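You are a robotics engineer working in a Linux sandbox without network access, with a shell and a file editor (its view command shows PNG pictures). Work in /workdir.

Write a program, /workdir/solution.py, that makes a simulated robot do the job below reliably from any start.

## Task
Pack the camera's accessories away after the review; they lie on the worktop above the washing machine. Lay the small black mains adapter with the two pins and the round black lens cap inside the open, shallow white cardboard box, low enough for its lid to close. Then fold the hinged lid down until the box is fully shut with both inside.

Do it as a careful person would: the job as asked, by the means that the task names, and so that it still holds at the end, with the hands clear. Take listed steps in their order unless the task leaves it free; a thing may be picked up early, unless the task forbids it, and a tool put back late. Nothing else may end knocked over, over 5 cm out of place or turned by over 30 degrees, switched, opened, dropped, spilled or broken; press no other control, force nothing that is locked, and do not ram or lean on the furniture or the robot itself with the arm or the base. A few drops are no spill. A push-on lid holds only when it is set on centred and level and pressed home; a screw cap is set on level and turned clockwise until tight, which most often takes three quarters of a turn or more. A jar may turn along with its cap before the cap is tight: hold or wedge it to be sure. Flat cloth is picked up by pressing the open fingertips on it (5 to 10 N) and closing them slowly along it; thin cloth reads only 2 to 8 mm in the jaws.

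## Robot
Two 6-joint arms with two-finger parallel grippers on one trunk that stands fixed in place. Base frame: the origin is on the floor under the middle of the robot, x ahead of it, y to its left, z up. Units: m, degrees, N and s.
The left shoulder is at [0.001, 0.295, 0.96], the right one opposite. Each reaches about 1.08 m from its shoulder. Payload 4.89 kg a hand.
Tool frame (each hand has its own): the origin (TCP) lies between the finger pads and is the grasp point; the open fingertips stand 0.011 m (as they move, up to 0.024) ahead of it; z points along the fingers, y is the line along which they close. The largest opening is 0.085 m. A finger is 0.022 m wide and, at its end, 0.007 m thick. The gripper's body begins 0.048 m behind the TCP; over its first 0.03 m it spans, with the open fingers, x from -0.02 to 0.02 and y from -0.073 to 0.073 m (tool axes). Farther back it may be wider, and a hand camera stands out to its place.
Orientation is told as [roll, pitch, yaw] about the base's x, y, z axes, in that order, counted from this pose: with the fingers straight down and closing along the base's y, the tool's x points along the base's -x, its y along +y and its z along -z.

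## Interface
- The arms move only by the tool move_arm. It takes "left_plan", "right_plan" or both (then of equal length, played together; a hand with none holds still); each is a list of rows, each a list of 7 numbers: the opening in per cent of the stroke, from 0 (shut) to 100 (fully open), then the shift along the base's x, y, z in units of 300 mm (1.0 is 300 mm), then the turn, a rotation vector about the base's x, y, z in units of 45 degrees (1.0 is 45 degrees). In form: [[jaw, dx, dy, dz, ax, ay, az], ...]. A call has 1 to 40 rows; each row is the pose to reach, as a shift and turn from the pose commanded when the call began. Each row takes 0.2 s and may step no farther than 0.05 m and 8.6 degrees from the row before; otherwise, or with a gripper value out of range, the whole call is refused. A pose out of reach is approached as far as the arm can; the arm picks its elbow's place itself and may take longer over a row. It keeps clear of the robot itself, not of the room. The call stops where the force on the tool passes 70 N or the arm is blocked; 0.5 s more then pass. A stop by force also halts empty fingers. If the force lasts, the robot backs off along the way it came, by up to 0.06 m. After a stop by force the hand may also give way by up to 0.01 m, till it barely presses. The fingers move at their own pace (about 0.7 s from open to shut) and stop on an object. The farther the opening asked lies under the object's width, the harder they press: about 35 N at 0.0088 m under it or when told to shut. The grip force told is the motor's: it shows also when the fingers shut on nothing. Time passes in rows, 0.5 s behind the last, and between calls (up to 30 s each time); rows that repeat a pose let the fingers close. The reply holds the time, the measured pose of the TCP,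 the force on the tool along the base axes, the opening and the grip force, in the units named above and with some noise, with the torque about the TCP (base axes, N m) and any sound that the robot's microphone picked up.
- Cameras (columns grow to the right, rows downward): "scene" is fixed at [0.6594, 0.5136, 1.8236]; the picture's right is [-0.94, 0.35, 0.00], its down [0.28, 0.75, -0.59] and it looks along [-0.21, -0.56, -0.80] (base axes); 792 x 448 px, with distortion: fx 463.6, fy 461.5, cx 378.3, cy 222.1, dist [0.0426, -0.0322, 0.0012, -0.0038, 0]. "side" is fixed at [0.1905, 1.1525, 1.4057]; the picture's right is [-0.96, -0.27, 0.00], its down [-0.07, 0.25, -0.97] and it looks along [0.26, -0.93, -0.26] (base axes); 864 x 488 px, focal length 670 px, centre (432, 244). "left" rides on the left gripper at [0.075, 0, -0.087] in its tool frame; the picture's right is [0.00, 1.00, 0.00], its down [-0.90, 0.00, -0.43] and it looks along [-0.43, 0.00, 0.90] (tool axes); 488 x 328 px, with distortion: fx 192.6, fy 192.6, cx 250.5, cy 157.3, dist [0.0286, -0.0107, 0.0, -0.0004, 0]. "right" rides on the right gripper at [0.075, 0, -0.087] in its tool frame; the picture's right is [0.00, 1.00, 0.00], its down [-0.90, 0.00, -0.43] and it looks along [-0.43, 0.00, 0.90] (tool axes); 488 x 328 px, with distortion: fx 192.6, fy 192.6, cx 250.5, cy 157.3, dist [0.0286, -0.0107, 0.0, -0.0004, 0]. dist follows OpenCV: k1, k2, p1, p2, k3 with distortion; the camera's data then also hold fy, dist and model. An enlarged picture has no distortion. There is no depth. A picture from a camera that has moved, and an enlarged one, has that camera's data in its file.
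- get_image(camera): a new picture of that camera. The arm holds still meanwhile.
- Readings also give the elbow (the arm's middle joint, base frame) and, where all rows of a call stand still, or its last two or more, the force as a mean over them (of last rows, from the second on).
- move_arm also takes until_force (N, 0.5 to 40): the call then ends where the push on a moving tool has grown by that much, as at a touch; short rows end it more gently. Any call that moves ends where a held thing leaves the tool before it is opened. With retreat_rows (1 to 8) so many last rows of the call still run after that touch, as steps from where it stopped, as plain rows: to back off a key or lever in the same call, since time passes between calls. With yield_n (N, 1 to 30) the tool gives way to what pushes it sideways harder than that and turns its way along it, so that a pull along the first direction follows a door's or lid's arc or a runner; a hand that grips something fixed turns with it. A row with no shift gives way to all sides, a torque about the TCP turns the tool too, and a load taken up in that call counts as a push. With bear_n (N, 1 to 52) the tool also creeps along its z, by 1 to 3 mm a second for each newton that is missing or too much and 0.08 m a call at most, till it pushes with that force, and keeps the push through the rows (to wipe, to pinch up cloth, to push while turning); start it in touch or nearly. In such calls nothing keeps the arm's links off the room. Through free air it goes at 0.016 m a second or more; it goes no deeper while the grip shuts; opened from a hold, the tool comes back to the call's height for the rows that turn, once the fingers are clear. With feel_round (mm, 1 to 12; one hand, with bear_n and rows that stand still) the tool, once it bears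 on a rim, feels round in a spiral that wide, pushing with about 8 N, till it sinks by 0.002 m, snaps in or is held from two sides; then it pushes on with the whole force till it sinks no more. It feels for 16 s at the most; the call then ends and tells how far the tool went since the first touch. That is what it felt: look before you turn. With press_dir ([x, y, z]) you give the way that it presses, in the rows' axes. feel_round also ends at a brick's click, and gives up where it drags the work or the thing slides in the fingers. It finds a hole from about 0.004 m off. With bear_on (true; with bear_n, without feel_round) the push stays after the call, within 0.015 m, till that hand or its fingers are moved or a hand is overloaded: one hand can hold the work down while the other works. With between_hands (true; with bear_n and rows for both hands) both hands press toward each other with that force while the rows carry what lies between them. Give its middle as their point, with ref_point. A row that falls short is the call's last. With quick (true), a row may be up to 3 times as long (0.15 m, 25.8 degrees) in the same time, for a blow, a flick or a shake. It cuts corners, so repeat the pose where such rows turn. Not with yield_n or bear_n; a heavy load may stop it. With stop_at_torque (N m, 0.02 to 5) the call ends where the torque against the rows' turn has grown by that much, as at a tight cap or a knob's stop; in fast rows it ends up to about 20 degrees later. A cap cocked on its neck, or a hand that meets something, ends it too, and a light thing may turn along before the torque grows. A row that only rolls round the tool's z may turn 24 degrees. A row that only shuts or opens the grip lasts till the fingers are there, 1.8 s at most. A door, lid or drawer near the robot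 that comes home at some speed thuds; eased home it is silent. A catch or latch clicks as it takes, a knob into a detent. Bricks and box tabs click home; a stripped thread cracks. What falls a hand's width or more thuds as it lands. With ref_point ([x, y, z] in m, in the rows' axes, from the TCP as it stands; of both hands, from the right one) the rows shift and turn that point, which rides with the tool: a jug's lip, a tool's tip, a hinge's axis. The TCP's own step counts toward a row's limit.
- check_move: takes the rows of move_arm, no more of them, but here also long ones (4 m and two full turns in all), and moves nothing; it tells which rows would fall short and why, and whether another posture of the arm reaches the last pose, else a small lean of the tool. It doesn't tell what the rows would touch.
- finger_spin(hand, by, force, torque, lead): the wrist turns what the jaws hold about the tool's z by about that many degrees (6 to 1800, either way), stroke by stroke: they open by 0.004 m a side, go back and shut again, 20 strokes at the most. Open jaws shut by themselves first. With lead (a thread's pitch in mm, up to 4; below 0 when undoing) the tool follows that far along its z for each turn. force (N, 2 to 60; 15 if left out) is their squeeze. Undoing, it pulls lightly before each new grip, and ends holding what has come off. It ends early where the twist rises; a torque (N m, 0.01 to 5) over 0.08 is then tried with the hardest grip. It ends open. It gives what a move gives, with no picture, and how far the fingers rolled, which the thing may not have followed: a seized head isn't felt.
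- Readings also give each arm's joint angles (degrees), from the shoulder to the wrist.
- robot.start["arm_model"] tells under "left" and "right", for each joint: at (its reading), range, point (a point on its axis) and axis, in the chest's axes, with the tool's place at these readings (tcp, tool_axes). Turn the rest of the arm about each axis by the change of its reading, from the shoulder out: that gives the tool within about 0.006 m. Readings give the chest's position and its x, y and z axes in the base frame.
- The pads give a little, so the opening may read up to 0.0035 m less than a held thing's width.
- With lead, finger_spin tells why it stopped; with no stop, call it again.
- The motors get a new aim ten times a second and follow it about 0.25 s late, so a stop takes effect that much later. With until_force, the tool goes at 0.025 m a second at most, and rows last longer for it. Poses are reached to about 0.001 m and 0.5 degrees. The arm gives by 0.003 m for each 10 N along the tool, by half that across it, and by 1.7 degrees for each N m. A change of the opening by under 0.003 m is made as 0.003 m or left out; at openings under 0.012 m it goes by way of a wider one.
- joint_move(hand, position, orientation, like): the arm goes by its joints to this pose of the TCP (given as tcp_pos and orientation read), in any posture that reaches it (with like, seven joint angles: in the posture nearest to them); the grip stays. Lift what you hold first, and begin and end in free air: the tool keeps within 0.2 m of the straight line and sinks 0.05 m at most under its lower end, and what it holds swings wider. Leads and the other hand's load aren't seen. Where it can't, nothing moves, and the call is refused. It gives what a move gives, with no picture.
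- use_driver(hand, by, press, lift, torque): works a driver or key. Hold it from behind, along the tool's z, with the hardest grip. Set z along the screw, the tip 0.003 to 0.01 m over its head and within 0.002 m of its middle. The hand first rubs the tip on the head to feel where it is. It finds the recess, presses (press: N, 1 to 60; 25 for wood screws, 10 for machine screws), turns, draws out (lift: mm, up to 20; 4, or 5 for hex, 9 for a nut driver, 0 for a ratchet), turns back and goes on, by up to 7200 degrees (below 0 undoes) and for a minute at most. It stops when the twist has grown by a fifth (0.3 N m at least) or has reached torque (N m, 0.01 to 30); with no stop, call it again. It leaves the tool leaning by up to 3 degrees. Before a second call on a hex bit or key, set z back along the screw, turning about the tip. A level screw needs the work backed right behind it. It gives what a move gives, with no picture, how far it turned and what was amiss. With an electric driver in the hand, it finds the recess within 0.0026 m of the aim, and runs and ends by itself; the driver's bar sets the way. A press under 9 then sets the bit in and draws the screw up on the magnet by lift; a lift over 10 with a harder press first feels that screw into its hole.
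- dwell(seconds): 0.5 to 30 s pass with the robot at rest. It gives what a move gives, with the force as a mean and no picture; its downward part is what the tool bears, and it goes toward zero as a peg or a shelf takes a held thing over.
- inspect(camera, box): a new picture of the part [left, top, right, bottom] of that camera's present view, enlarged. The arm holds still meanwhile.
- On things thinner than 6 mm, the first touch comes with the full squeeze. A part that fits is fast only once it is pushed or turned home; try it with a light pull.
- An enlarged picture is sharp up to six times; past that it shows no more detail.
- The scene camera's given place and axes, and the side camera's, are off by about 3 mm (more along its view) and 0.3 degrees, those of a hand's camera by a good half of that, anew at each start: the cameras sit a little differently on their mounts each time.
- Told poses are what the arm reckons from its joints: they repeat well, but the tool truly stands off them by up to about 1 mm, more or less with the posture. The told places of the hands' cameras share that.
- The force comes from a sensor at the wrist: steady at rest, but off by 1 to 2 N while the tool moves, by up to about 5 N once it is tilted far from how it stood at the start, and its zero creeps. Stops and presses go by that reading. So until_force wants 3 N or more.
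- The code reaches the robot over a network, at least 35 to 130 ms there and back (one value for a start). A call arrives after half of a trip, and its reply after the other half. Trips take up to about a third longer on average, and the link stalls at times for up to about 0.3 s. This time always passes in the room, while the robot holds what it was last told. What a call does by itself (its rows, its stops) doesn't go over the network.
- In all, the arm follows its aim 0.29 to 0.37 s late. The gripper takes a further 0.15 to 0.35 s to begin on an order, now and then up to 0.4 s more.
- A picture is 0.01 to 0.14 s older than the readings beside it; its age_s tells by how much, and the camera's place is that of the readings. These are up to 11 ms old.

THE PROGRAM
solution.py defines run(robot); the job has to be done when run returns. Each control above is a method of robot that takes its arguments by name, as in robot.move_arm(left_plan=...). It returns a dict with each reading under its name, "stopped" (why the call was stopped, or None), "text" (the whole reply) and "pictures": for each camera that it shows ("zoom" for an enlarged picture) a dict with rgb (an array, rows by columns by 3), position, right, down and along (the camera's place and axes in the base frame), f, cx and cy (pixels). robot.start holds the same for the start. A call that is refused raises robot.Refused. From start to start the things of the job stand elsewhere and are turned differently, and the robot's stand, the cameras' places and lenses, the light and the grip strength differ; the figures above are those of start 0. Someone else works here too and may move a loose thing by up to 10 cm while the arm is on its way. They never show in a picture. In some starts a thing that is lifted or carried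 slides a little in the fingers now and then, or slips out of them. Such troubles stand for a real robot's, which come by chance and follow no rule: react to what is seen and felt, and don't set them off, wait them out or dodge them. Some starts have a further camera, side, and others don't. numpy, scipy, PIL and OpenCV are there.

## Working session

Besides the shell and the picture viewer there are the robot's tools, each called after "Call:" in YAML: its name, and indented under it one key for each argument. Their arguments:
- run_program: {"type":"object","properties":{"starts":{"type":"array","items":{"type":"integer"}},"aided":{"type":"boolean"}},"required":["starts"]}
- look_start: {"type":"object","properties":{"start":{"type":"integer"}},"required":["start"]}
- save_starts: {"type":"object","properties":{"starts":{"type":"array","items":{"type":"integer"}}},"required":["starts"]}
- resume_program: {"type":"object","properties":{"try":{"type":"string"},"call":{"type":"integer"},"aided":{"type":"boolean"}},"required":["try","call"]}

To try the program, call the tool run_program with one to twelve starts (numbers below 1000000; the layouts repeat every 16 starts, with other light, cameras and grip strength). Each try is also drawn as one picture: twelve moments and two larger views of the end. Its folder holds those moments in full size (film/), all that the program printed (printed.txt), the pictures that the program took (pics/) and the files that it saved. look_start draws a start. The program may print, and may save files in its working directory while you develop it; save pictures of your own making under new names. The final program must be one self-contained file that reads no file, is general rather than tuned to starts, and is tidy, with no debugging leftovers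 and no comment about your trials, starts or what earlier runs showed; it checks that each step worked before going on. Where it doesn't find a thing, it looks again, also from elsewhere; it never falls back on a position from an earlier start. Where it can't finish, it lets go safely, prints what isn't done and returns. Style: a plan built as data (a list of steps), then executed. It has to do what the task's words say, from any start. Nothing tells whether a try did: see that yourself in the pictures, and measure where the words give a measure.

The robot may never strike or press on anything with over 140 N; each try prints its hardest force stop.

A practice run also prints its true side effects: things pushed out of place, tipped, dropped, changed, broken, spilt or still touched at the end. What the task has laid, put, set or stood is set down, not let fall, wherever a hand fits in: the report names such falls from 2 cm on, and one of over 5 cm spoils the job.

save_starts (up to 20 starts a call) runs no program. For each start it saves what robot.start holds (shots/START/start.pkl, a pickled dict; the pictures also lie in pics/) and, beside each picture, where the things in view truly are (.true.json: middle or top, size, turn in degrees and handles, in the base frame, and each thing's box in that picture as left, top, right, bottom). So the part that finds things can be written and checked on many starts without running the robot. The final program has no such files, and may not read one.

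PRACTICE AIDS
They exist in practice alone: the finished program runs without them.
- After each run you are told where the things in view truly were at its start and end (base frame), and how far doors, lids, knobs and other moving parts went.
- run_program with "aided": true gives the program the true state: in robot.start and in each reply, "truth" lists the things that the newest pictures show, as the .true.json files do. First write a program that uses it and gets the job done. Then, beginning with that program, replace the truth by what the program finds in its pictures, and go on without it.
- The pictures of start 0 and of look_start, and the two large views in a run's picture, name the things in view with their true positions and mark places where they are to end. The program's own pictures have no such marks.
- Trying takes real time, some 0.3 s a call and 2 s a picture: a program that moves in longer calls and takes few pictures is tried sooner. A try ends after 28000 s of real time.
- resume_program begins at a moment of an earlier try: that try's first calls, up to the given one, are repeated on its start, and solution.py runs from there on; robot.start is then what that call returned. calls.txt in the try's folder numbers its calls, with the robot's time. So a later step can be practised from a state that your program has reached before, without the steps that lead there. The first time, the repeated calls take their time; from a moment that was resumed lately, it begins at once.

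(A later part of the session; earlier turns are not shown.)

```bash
        DEBUG.append((grip, totals.min(), clearance.flat[path], tolls[t[0]]))
        return totals.min(), Route(grip, poses + [grip.pose(end.foot, yaws[t[-1]])], end)
DEBUG=[]
E
cat > src/d_hand.py <<'E'

# ---------------------------------------------------------------- the hands

class Hand:
    """One arm with its gripper and camera. Both hands share the newest readings."""

    def __init__(self, robot, side, readings):
        self.robot, self.side, self.readings = robot, side, readings
        self.aimed_opening = STROKE
        self.lens = readings["pictures"][side]
        axes = tool_axes(self.pose)
        self.camera_offset = (self.lens["position"] - self.pose[:3]) @ axes
        self.camera_axes = np.array([self.lens[name] for name in ("right", "down", "along")]) @ axes

    @property
    def pose(self):
        return np.r_[self.readings[self.side + "_tcp_pos"], self.readings[self.side + "_orientation"]]

    @property
    def opening(self):
        return self.readings[self.side + "_opening"]

    def play(self, start, poses, **options):
        """One call with a row for each pose; returns why it was stopped, if it was."""
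        jaw = min(100 * self.aimed_opening / STROKE, 100)
        turns = Rotation.from_matrix([tool_axes(pose) @ tool_axes(start).T for pose in poses]).as_rotvec(degrees=True)
        rows = np.c_[np.full(len(poses), jaw), (np.array(poses) - start)[:, :3] / 0.3, turns / 45]
        self.readings.update(self.robot.move_arm(**{self.side + "_plan": rows.tolist()}, **options))
        return self.readings["stopped"]

    def follow(self, poses, step=0.04, **options):
        way = [self.pose] + subdivide([self.pose, *poses], step)
        for first in range(0, len(way) - 1, 22):
            stopped = self.play(way[first], way[first + 1:first + 23], **options)
            if stopped:
                return stopped
        return None

    def move(self, poses, step=0.04, **options):
        """Pass through poses where nothing should be in the way."""
        stopped = self.follow(poses, step, **options)
        if stopped:
            raise Trouble(f"the {self.side} hand was {stopped}")
        if np.linalg.norm((self.pose - poses[-1])[:3]) > 0.01:
            raise Trouble(f"the {self.side} hand could not reach its aim")

    def lower(self, poses, above=0.012, below=0.006):
        """Go down toward the last pose until something is touched; returns by how much too early."""
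        *way, last = poses
        if not self.follow([*way, raised(last, above)], 0.02, until_force=6):
            self.follow([raised(last, -below)], 0.0012, until_force=4)
        return self.pose[2] - last[2]

    def set_opening(self, opening):
        self.aimed_opening = opening
        self.play(self.pose, [self.pose] * 2)

    def viewpoint(self, camera, lean):
        """The pose that puts the camera at this point, looking ahead and down."""
        pose = np.r_[camera, 0, -lean, 0]
        return pose - np.r_[tool_axes(pose) @ self.camera_offset, 0, 0, 0]

    def frame(self, points):
        """The part of the camera's view that shows these points."""
        seen = ((points - self.pose[:3]) @ tool_axes(self.pose) - self.camera_offset) @ self.camera_axes.T
        pixels = self.lens["f"] * seen[:, :2] / np.maximum(seen[:, 2:], 0.05) + [self.lens["cx"], self.lens["cy"]]
        return np.r_[pixels.min(0), pixels.max(0)] / np.tile(self.lens["rgb"].shape[1::-1], 2)

    def view(self, part):
        """An enlarged picture of a part of the view, given in fractions of its width and height."""
        box = np.clip(part, 0, 1) * np.tile(np.subtract(self.lens["rgb"].shape[1::-1], 1), 2)
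        reply = self.robot.inspect(camera=self.side, box=[int(value) for value in box])
        return View(reply["pictures"]["zoom"], gripper_at(self.pose, round(min(self.opening, STROKE), 3)))

E
cat > src/e_job.py <<'E'

# ---------------------------------------------------------------- the job

SURVEY_LANES = {"right": (-0.03, -0.18, -0.33), "left": (0.42, 0.27, 0.12)}
SURVEY_STATIONS = ((0.40, 1.32, 5), (0.52, 1.32, 12), (0.62, 1.30, 15))  # the camera's x and z, the lean
SURVEY_PARTS = ((0.0, 0.0, 1.0, 1.0), (0.195, 0.015, 0.83, 0.65))
PARKING = {"left": (0.40, 0.42, 1.32), "right": (0.40, -0.42, 1.32)}
CLOSE_STANDPOINTS = ((-0.11, -0.06), (-0.02, 0.0), (-0.11, 0.06))  # the camera, from the place looked at
SHIFT_RADIUS = 0.11  # how far from its last place a thing is looked for at close range


class Job:
    """What is known of the worktop, and the actions that change it."""

    def __init__(self, robot):
        readings = dict(robot.start)
        self.left, self.right = Hand(robot, "left", readings), Hand(robot, "right", readings)
        self.fixtures = np.zeros((0, 3))
        self.room = self.box = self.lid_angle = None
        self.places = {}
        self.fresh = set()  # what has been seen since a hand last touched anything
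        self.is_shut = False

    # -- moving about

    def travel(self, hand, goal):
        hand.move(self.room.free_way(hand.pose, goal, hand.side) if self.room else [goal])

    def park(self, hand):
        goal = hand.viewpoint(PARKING[hand.side], 5)
        if np.linalg.norm((hand.pose - goal)[:3]) > 0.01:
            hand.aimed_opening = STROKE
            self.travel(hand, goal)

    def make_room_for(self, hand):
        self.park(self.right if hand is self.left else self.left)

    def obstacles(self, things=()):
        return np.vstack([self.fixtures, self.box.to_base(box_surface(self.lid_angle)),
                          *(self.places[thing].to_base(thing.surface) for thing in things)])

    # -- looking

    def survey(self):
        """Map the worktop with both hand cameras and find the box, the cap and the adapter."""
        views = []
        for hand in (self.right, self.left):
            self.make_room_for(hand)
            hand.aimed_opening = STROKE
            for lane, y in enumerate(SURVEY_LANES[hand.side]):
                for x, z, lean in SURVEY_STATIONS[::-1 if lane % 2 else 1]:
                    self.travel(hand, hand.viewpoint((x, y, z), lean))
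                    views += [hand.view(part) for part in SURVEY_PARTS]

        grid = Grid(*WORK_AREA, 0.002)
        box = search(views, rim_pattern(), grid, np.arange(-44, 45, 2), True)
        if box.certainty < 1:
            raise Trouble("the box is not to be seen")
        self.box, self.lid_angle = box, measure_lid(views, box)
        cloud = edge_cloud(views)
        on_box = cKDTree(box.to_base(box_surface(self.lid_angle))).query(cloud)[0] < 0.012
        self.fixtures = cloud[~on_box & ~within_box(box, cloud, 0.008)]
        self.places, self.fresh = {}, set()
        for thing in (CAP, ADAPTER):
            self.places[thing] = place = self.best_place(thing, views, grid)
            low = self.fixtures[:, 2] < WORKTOP + place.level + thing.height + 0.012
            self.fixtures = self.fixtures[~(low & (place.distance(self.fixtures) < 0.05))]
        self.room = Room(self.obstacles())

    def best_place(self, thing, views, grid, allowed=True):
        """Where the views show a thing best: loose on the worktop or in the box."""
        feet = grid.points()
        tall = self.fixtures[self.fixtures[:, 2] > WORKTOP + 0.05, :2]
        allowed = allowed & (cKDTree(tall).query(feet[..., :2], distance_upper_bound=0.02)[0] > thing.width / 2)
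        if thing is ADAPTER and self.places[CAP].level < OVERHANG:
            allowed = allowed & (self.places[CAP].distance(feet) > 0.03)
        yaws = [0.0] if thing.is_round else np.arange(0, 360, 8)
        choices = ((thing.loose, ~within_box(self.box, feet, 0.01)), (thing.boxed, within_box(self.box, feet, -0.01)))
        found = [search(views, pattern, grid, yaws, allowed & part)
                 for patterns, part in choices for pattern in patterns]
        return max(found, key=lambda place: place.certainty)

    def close_views(self, hand, place, height, region):
        """Pictures of a region from three standpoints about this high above a place."""
        self.make_room_for(hand)
        views = []
        for standpoint in CLOSE_STANDPOINTS:
            cameras = [place.foot + [*standpoint, height] + [-back, 0, rise]
                       for back, rise in product((0.0, 0.04, 0.08, 0.16), (0.0, 0.05))]
            poses = [within_reach(hand.viewpoint(camera, 10), hand.side) for camera in cameras]
            self.travel(hand, max(poses, key=lambda pose: min(self.room.clearance(gripper_at(pose, STROKE)), 0.035)))
            views.append(hand.view(hand.frame(region)))
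        return views

    def look_at_box(self):
        """Find the box anew, and whatever has been laid into it."""
        region = self.box.to_base(block((-0.13, 0.13), (-0.14, 0.14), (0.0, 0.22), 1.0))
        views = self.close_views(self.right, self.box, 0.4, region)
        grid = Grid.around(self.box, 0.28, 0.002)
        box = search(views, rim_pattern(), grid, self.box.yaw + np.arange(-30, 31, 2),
                     self.box.distance(grid.points()) < SHIFT_RADIUS)
        if box.certainty < 1:
            self.places = {}
            raise Trouble("the box is not where it was")
        packed = [thing for thing in (CAP, ADAPTER) if self.is_packed(thing)]
        self.box, self.lid_angle = box, measure_lid(views, box)
        self.room = Room(self.obstacles())
        self.fresh.add("box")
        for thing in packed:
            self.accept(thing, self.best_place(thing, views, Grid.around(box, 0.2, 0.0015)))

    def look_at(self, thing):
        """Find a thing at close range, unless it has been seen since it was last touched."""
        if thing in self.fresh:
            return
        if self.is_packed(thing):
            self.look_at_box()
            return
        last = self.places[thing]
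        for radius in (0.02, SHIFT_RADIUS):
            span = (-radius - 0.06, radius + 0.06)
            views = self.close_views(self.left, last, 0.3, last.foot + block(span, span, (0.0, 0.0), 1.0))
            grid = Grid.around(last, span[1], 0.0015)
            place = self.best_place(thing, views, grid, last.distance(grid.points()) < radius)
            if place.certainty >= 1:
                break
        self.accept(thing, place)

    def accept(self, thing, place):
        if place.certainty < 1:
            self.places = {}
            raise Trouble(f"the {thing.name} is not where it was expected")
        self.places[thing] = place
        self.fresh.add(thing)

    # -- what holds

    def is_surveyed(self):
        return len(self.places) == 2

    def is_packed(self, thing):
        return thing in self.places and bool(within_box(self.box, self.places[thing].foot))

    def is_perched(self):
        return self.is_packed(CAP) or CAP in self.places and self.places[CAP].level > OVERHANG

    def is_staged(self):
        if self.is_perched() or not self.is_surveyed():
            return self.is_perched()
        planner = self.planner(ADAPTER)
        return self.perch_cost(planner, self.places[ADAPTER].yaw)[tuple(planner.origin)] < 3.0

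    # -- carrying

    def planner(self, thing):
        """A planner over the part of the worktop between the box, the cap and the adapter."""
        corners = self.box.to_base(block(*zip(-BOX_HALF, BOX_HALF), (0.0, 0.0), 1.0))
        feet = np.vstack([corners, *(place.foot for place in self.places.values())])[:, :2]
        front = corners[:, 0].min()
        room = Room(self.obstacles([other for other in self.places if other is not thing]))
        return Planner(room, self.places[thing], (front + 0.02, feet[:, 1].min()), feet.max(0) + [0.09, 0.02], front)

    def perch_cost(self, planner, yaw):
        """How ill each place suits the adapter as a rest for the cap."""
        grip = Grip(CAP, 0, 0, ADAPTER.height)
        yaws = [(yaw + twist + 180) % 360 - 180 for twist in (0, 180)]
        hand = np.min([planner.strain(grip, ADAPTER.height, tool_yaw, False)[1] for tool_yaw in yaws
                       if YAW_RANGE[0] <= tool_yaw <= YAW_RANGE[1]], axis=0)
        rest = crowding(planner.clearances(CAP.surface * [1.4, 1.4, 1]))
        return 0.3 * (hand + rest) + planner.exposure - 1 + (self.places[CAP].distance(planner.feet) / 0.12) ** 3

    def stage_adapter(self):
        for thing in (CAP, ADAPTER):
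            self.look_at(thing)
        planner = self.planner(ADAPTER)
        self.carry(planner.route(ADAPTER, 0.0, partial(self.perch_cost, planner)))

    def perch_cap(self):
        for thing in (ADAPTER, CAP):
            self.look_at(thing)
        if self.is_perched() or not self.is_staged():
            return
        planner = self.planner(CAP)
        rest = replace(self.places[ADAPTER], level=ADAPTER.height)
        distance = rest.distance(planner.feet)
        route = planner.route(CAP, rest.level, lambda yaw: np.where(distance == distance.min(), 0, np.inf), 0.2)
        last = route.grip.pose(rest.foot, route.poses[-1][5])
        above = raised(last, route.poses[-2][2] - last[2])
        self.carry(Route(route.grip, [*route.poses[:-3], above, above, last], rest))

    def pack(self, thing):
        if "box" not in self.fresh:
            self.look_at_box()
            self.fresh.discard(thing)
        self.look_at(thing)
        if thing is CAP and not self.is_perched():
            return
        planner = self.planner(thing)
        own = self.box.to_own(planner.feet)[..., :2]

        def end_cost(yaw):
            outline = (thing.surface @ turn("z", yaw - self.box.yaw).T)[:, :2]
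            margin = np.minimum(BOX_HALF - own - outline.max(0), BOX_HALF + own + outline.min(0)).min(-1) - BOX_WALL
            beside = planner.clearances(thing.surface @ turn("z", yaw).T + UP * BOX_FLOOR)
            cost = 0.3 * crowding(beside) + (np.linalg.norm(own - thing.slot, axis=-1) / 0.03) ** 2
            return np.where((margin > 0.008) & (beside > LEAST_CLEARANCE), cost, np.inf)

        self.carry(planner.route(thing, BOX_FLOOR, end_cost))

    def carry(self, route):
        """Pick a thing up, carry it along a route, set it down and see where it lies."""
        hand, thing = self.left, route.grip.thing
        self.make_room_for(hand)
        self.fresh.clear()
        try:
            self.pick_up(route)
            self.bring(route.poses[1:-1], thing)
            self.places[thing] = route.end
            if hand.lower([route.poses[-1]], 0.016, route.end.level + 0.006) > 0.02 + route.grip.overhang:
                raise Trouble(f"the {thing.name} met something on its way down")
        finally:
            self.let_go(thing)
        self.look_at(thing)
        if route.end.distance(self.places[thing].foot) > 0.02:
            raise Trouble(f"the {thing.name} is not where it was set down")

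    def pick_up(self, route):
        """Feel for the ground beside the thing, so that the fingertips take it at the right height."""
        hand, thing, pose = self.left, route.grip.thing, route.poses[0]
        level = self.places[thing].level
        hand.aimed_opening = opening = thing.width + JAW_PLAY
        self.travel(hand, raised(pose, LEVELS[-1] - level))
        growth = (tip_length(thing.width) - tip_length(opening)) * -tool_axes(pose)[2, 2]
        spare = TIP_GAP + growth + (level - route.grip.overhang if route.grip.overhang else 0)
        early = hand.lower([raised(pose, LEVELS[2] - level), raised(pose, -spare)], 0.008)
        if early > 0.005:
            raise Trouble(f"the fingers met something on their way to the {thing.name}")
        hand.move([raised(pose, early if early > -0.005 else 0)])
        hand.set_opening(0.0)
        if abs(hand.opening - thing.width) > 0.004:
            raise Trouble(f"the fingers did not close on the {thing.name}")

    def bring(self, poses, thing):
        hand = self.left
        stopped = hand.follow(poses)
        if stopped or hand.opening < thing.width - 0.006:
            self.places[thing] = replace(self.places[thing], x=hand.pose[0], y=hand.pose[1])
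            raise Trouble(f"the {thing.name} was not brought all the way: {stopped or 'it slipped out'}")

    def let_go(self, thing):
        """Open the fingers, after setting down what they may still hold, and lift them clear."""
        hand = self.left
        if hand.aimed_opening == 0:
            hand.set_opening(min(max(hand.opening, thing.width) + JAW_PLAY, STROKE))
        height = max(WORKTOP + LEVELS[2] + 0.02 - hand.pose[2], 0.0)
        hand.follow([raised(hand.pose, height), within_reach(raised(hand.pose, height + 0.08), "left")], 0.02)

    # -- the lid

    def lid_pose(self, angle, lean, depth, offset, opening):
        """The right hand astride the lid's edge, which lies this deep between the fingers."""
        pose = np.r_[0, 0, 0, -lean, 0, 90 + self.box.yaw]
        _, across, along = tool_axes(pose).T
        pose[:3] = self.box.to_base(lid_edge(angle)) + along * (depth - tip_length(opening)) - across * offset
        return pose

    def shut_lid(self):
        """Lead the lid down between loosely parted fingers, then feel that it lies flat on the box."""
        hand, gap = self.right, 0.03
        if "box" not in self.fresh:
            self.look_at_box()
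        if not (self.is_packed(CAP) and self.is_packed(ADAPTER)):
            return
        self.make_room_for(hand)
        self.fresh.clear()
        astride = self.lid_pose(self.lid_angle, 15, 0.02, -0.004, 0.045)
        hand.aimed_opening = 0.045
        self.travel(hand, self.lid_pose(self.lid_angle, 15, -0.035, -0.004, 0.045))
        hand.move([astride], until_force=5)
        hand.aimed_opening = gap
        hand.move([self.lid_pose(angle, np.interp(angle, [8, 75], [55, 15]), np.interp(angle, [6, 30], [0.011, 0.018]),
                                 np.interp(angle, [30, 75], [gap / 2, 0]), gap)
                   for angle in np.linspace(self.lid_angle - 4, 6, 23)])
        hand.move([self.lid_pose(angle, 55, depth, gap / 2, gap)
                   for angle, depth in ((4, 0.008), (2.5, 0.005), (1, 0.002), (0, -0.002), (0, -0.008))], 0.001)
        clear = self.lid_pose(0, 55, -0.03, gap / 2 + 0.012, gap)
        hand.move([clear, raised(clear, 0.06)])

        top = self.box.to_base([0.02 - BOX_HALF[0], 0.0, SHUT_HEIGHT + tip_length(gap)])
        touch = np.r_[top, 0, 0, 90 + self.box.yaw]
        hand.move([raised(touch, 0.07)])
        early = hand.lower([touch])
        hand.move([raised(touch, 0.2)])
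        if abs(early) > 0.004:
            raise Trouble("the lid does not lie flat on the box")
        self.is_shut, self.lid_angle = True, 0.0
        self.room = Room(self.obstacles())


# ---------------------------------------------------------------- the plan

@dataclass(frozen=True)
class Step:
    aim: str
    is_done: Callable
    act: Callable
    tries: int = 5


PLAN = [
    Step("find the box, the adapter and the cap", Job.is_surveyed, Job.survey, tries=4),
    Step("set the adapter in a clear place beside the cap", Job.is_staged, Job.stage_adapter),
    Step("rest the cap on the adapter for a deep grip", Job.is_perched, Job.perch_cap),
    Step("lay the cap in the box", partial(Job.is_packed, thing=CAP), partial(Job.pack, thing=CAP)),
    Step("lay the adapter in the box", partial(Job.is_packed, thing=ADAPTER), partial(Job.pack, thing=ADAPTER)),
    Step("fold the lid shut", lambda job: job.is_shut, Job.shut_lid, tries=3),
]


def run(robot):
    """Always work on the first step that does not hold, so that a mishap leads back to the step it undid."""
    job, tries = Job(robot), Counter()
    while step := next((step for step in PLAN if not step.is_done(job)), None):
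        if tries[step] == step.tries:
            break
        tries[step] += 1
        try:
            step.act(job)
        except (Trouble, robot.Refused) as trouble:
            print(f"Trying to {step.aim}: {trouble}.")
    for hand in (job.left, job.right):
        try:
            job.park(hand)
        except (Trouble, robot.Refused) as trouble:
            print(f"Withdrawing: {trouble}.")
    print("Not done: " + "; ".join(step.aim for step in PLAN if not step.is_done(job)) + "." if step else "Done.")
E
cat > dev/lib.py <<'E'
import sys,pickle,time,glob
sys.path.insert(0,'/workdir/dev')
from showviews import sheet,lab
exec(compile(''.join(open(f).read() for f in sorted(glob.glob('/workdir/src/[a-y]_*.py'))),'/workdir/solution.py','exec'))
def mkview(p,pose):
    pos,A,w=pose
    return View(p,pos+gripper_surface(round(min(w,STROKE),3))@A.T)
def true_place(T,thing):
    t=T[thing.name]; c=np.array(t['centre'])
    if not thing.is_round: c=c-turn('z',t['yaw'])[:,0]*0.009
    return Place(c[0],c[1],t['yaw'],t['foot_top_z'][0]-.9)
def wrapd(a): return (a+180)%360-180
def err(p,q): return '(%+.1f %+.1f %+4.0f) s=%.2f'%((p.x-q.x)*1e3,(p.y-q.y)*1e3,wrapd(p.yaw-q.yaw),p.certainty)
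E
cat > dev/t_plan.py <<'E'
from lib import *
import os
from t_cloud import hmap
LAY={0:(0,0,.518,.28,84),1:(.05,.1,.71,.267,-38),2:(0,.05,.523,.158,-67),3:(.1,.05,.533,.097,1),4:(0,0,.524,.186,88),5:(0,0,.579,.138,172),6:(.05,.1,.731,.235,-174),7:(.05,0,.519,.117,-103),8:(0,.1,.536,.149,-56),9:(0,.05,.56,.13,-90),10:(.05,0,.515,.27,-91),11:(.05,.05,.531,.259,21),12:(.05,.05,.531,.147,-109),13:(.05,.05,.729,.263,157),14:(.05,.05,.527,.102,129),15:(.1,.05,.549,.142,6)}
def draw(job,r,txt):
    box=job.box; g=Grid((box.x-.15,box.x+.27),(box.y-.13,box.y+.55),0.0017); im=hmap(job.obstacles(list(job.places)),g)
    for k,p in enumerate(r.poses):
        u,v=int((p[1]-g.corner[1])/g.cell),int((p[0]-g.corner[0])/g.cell)
        cv2.circle(im,(u,v),2,(255,255,255) if p[2]<.945 else (0,255,255) if p[2]<.97 else (255,0,255) if p[2]<1.02 else (0,0,255),-1)
        if k in(0,len(r.poses)-1):
            A=tool_axes(p); e=A[:2,1]*.045/g.cell; c=A[:2,0]*.08/g.cell
            cv2.line(im,(int(u-e[1]),int(v-e[0])),(int(u+e[1]),int(v+e[0])),(160,160,160)); cv2.line(im,(u,v),(int(u+c[1]),int(v+c[0])),(255,0,255))
    cv2.putText(im,txt,(3,14),0,0.45,(0,255,255)); return im
class Fake(Job):
    def __init__(self): self.fresh={'box'}; self.is_shut=False; self.t=time.time()
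    def look_at(self,t): pass
    def carry(self,r):
        th=r.grip.thing; d=[x for x in DEBUG if x[0]==r.grip][-1]; n=len(DEBUG); DEBUG.clear()
        txt='%d %s lean %d yaw %.0f>%.0f cost %.1f toll %.1f'%(s,th.name[:1],r.grip.lean,r.poses[0][5],r.poses[-1][5],d[1],d[3])
        print(txt,'minclear %.0f rows %d end(%.3f %.3f) n%d t %.0f'%(d[2].min()*1e3,len(r.poses),r.end.x-dx,r.end.y-dy,n,time.time()-self.t)); self.t=time.time()
        ims.append(draw(self,r,txt)); self.places[th]=r.end
if __name__=='__main__':
    P=np.load('runs/012_start8/cloud.npy'); b0=Place(.6,-.11,0)
    P=P[~(cKDTree(b0.to_base(box_surface(98))).query(P)[0]<.012)&~within_box(b0,P,.008)]-[0,.1,0]
    P=P[~((P[:,2]<.936)&(np.hypot(P[:,0]-.536,P[:,1]-.149)<.05))]
    ims=[]
    for s in map(int,sys.argv[1:]):
        dx,dy,x,y,yaw=LAY[s]; j=Fake(); j.box=Place(.6+dx,-.21+dy,0); j.lid_angle=98; j.fixtures=P+[dx,dy,0]
        j.places={CAP:Place(.72+dx,.16+dy,0),ADAPTER:Place(x+dx-.009*np.cos(np.radians(yaw)),y+dy-.009*np.sin(np.radians(yaw)),yaw)}
        for rep in range(6):
            step=next(st for st in PLAN if not st.is_done(j))
            if step is PLAN[-1]: break
            try: step.act(j)
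            except Trouble as e: print(s,e); break
    sheet(ims,'m%s.png'%os.environ.get('M','1'),4)
E
cat src/[a-y]_*.py > /tmp/all.py; (M=1 python dev/t_plan.py 0 3 > /tmp/o1 2>&1 & M=2 python dev/t_plan.py 5 1 > /tmp/o2 2>&1; wait); cat /tmp/o1 /tmp/o2
```

```text
0 m lean 10 yaw -96>-66 cost 3.5 toll 0.7 minclear 17 rows 29 end(0.765 0.247) n8 t 7
0 l lean 0 yaw -75>-75 cost 2.4 toll 0.2 minclear 16 rows 9 end(0.765 0.247) n5 t 5
0 l lean 0 yaw -75>-45 cost 5.7 toll 0.7 minclear 22 rows 34 end(0.597 -0.233) n5 t 4
0 m lean 0 yaw -66>54 cost 5.5 toll 0.0 minclear 20 rows 38 end(0.573 -0.161) n14 t 10
3 m lean 10 yaw 1>-14 cost 4.3 toll 0.2 minclear 16 rows 24 end(0.804 0.177) n5 t 4
3 l lean 10 yaw 0>-15 cost 2.8 toll 1.2 minclear 16 rows 9 end(0.804 0.177) n4 t 5
3 l lean 10 yaw -15>-45 cost 5.7 toll 1.2 minclear 23 rows 34 end(0.596 -0.239) n3 t 3
3 m lean 10 yaw -14>61 cost 5.0 toll 0.1 minclear 20 rows 37 end(0.596 -0.167) n1 t 2
5 m lean 40 yaw -8>7 cost 11.8 toll 7.1 minclear 12 rows 22 end(0.804 0.177) n1 t 3
5 l lean -10 yaw -15>0 cost 1.7 toll 0.3 minclear 16 rows 9 end(0.804 0.177) n5 t 5
5 l lean 10 yaw 0>-30 cost 5.2 toll 0.6 minclear 23 rows 33 end(0.588 -0.223) n5 t 4
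5 m lean 0 yaw 7>52 cost 8.4 toll 0.0 minclear 13 rows 38 end(0.572 -0.151) n5 t 4
1 m lean -25 yaw -38>-68 cost 3.1 toll 2.2 minclear 16 rows 8 end(0.767 0.249) n2 t 3
1 l lean 0 yaw -90>-75 cost 2.2 toll 0.1 minclear 16 rows 9 end(0.767 0.249) n5 t 5
1 l lean 0 yaw -60>-90 cost 5.7 toll 1.1 minclear 22 rows 34 end(0.599 -0.247) n5 t 4
1 m lean -10 yaw -68>-113 cost 4.1 toll 0.1 minclear 20 rows 39 end(0.591 -0.159) n14 t 10
```

```bash
cd /workdir; python -c "
import cv2,numpy as np
cv2.imwrite('m1.png',np.vstack([cv2.imread('m1.png'),cv2.imread('m2.png')]))"
```

```text
(no output)
```

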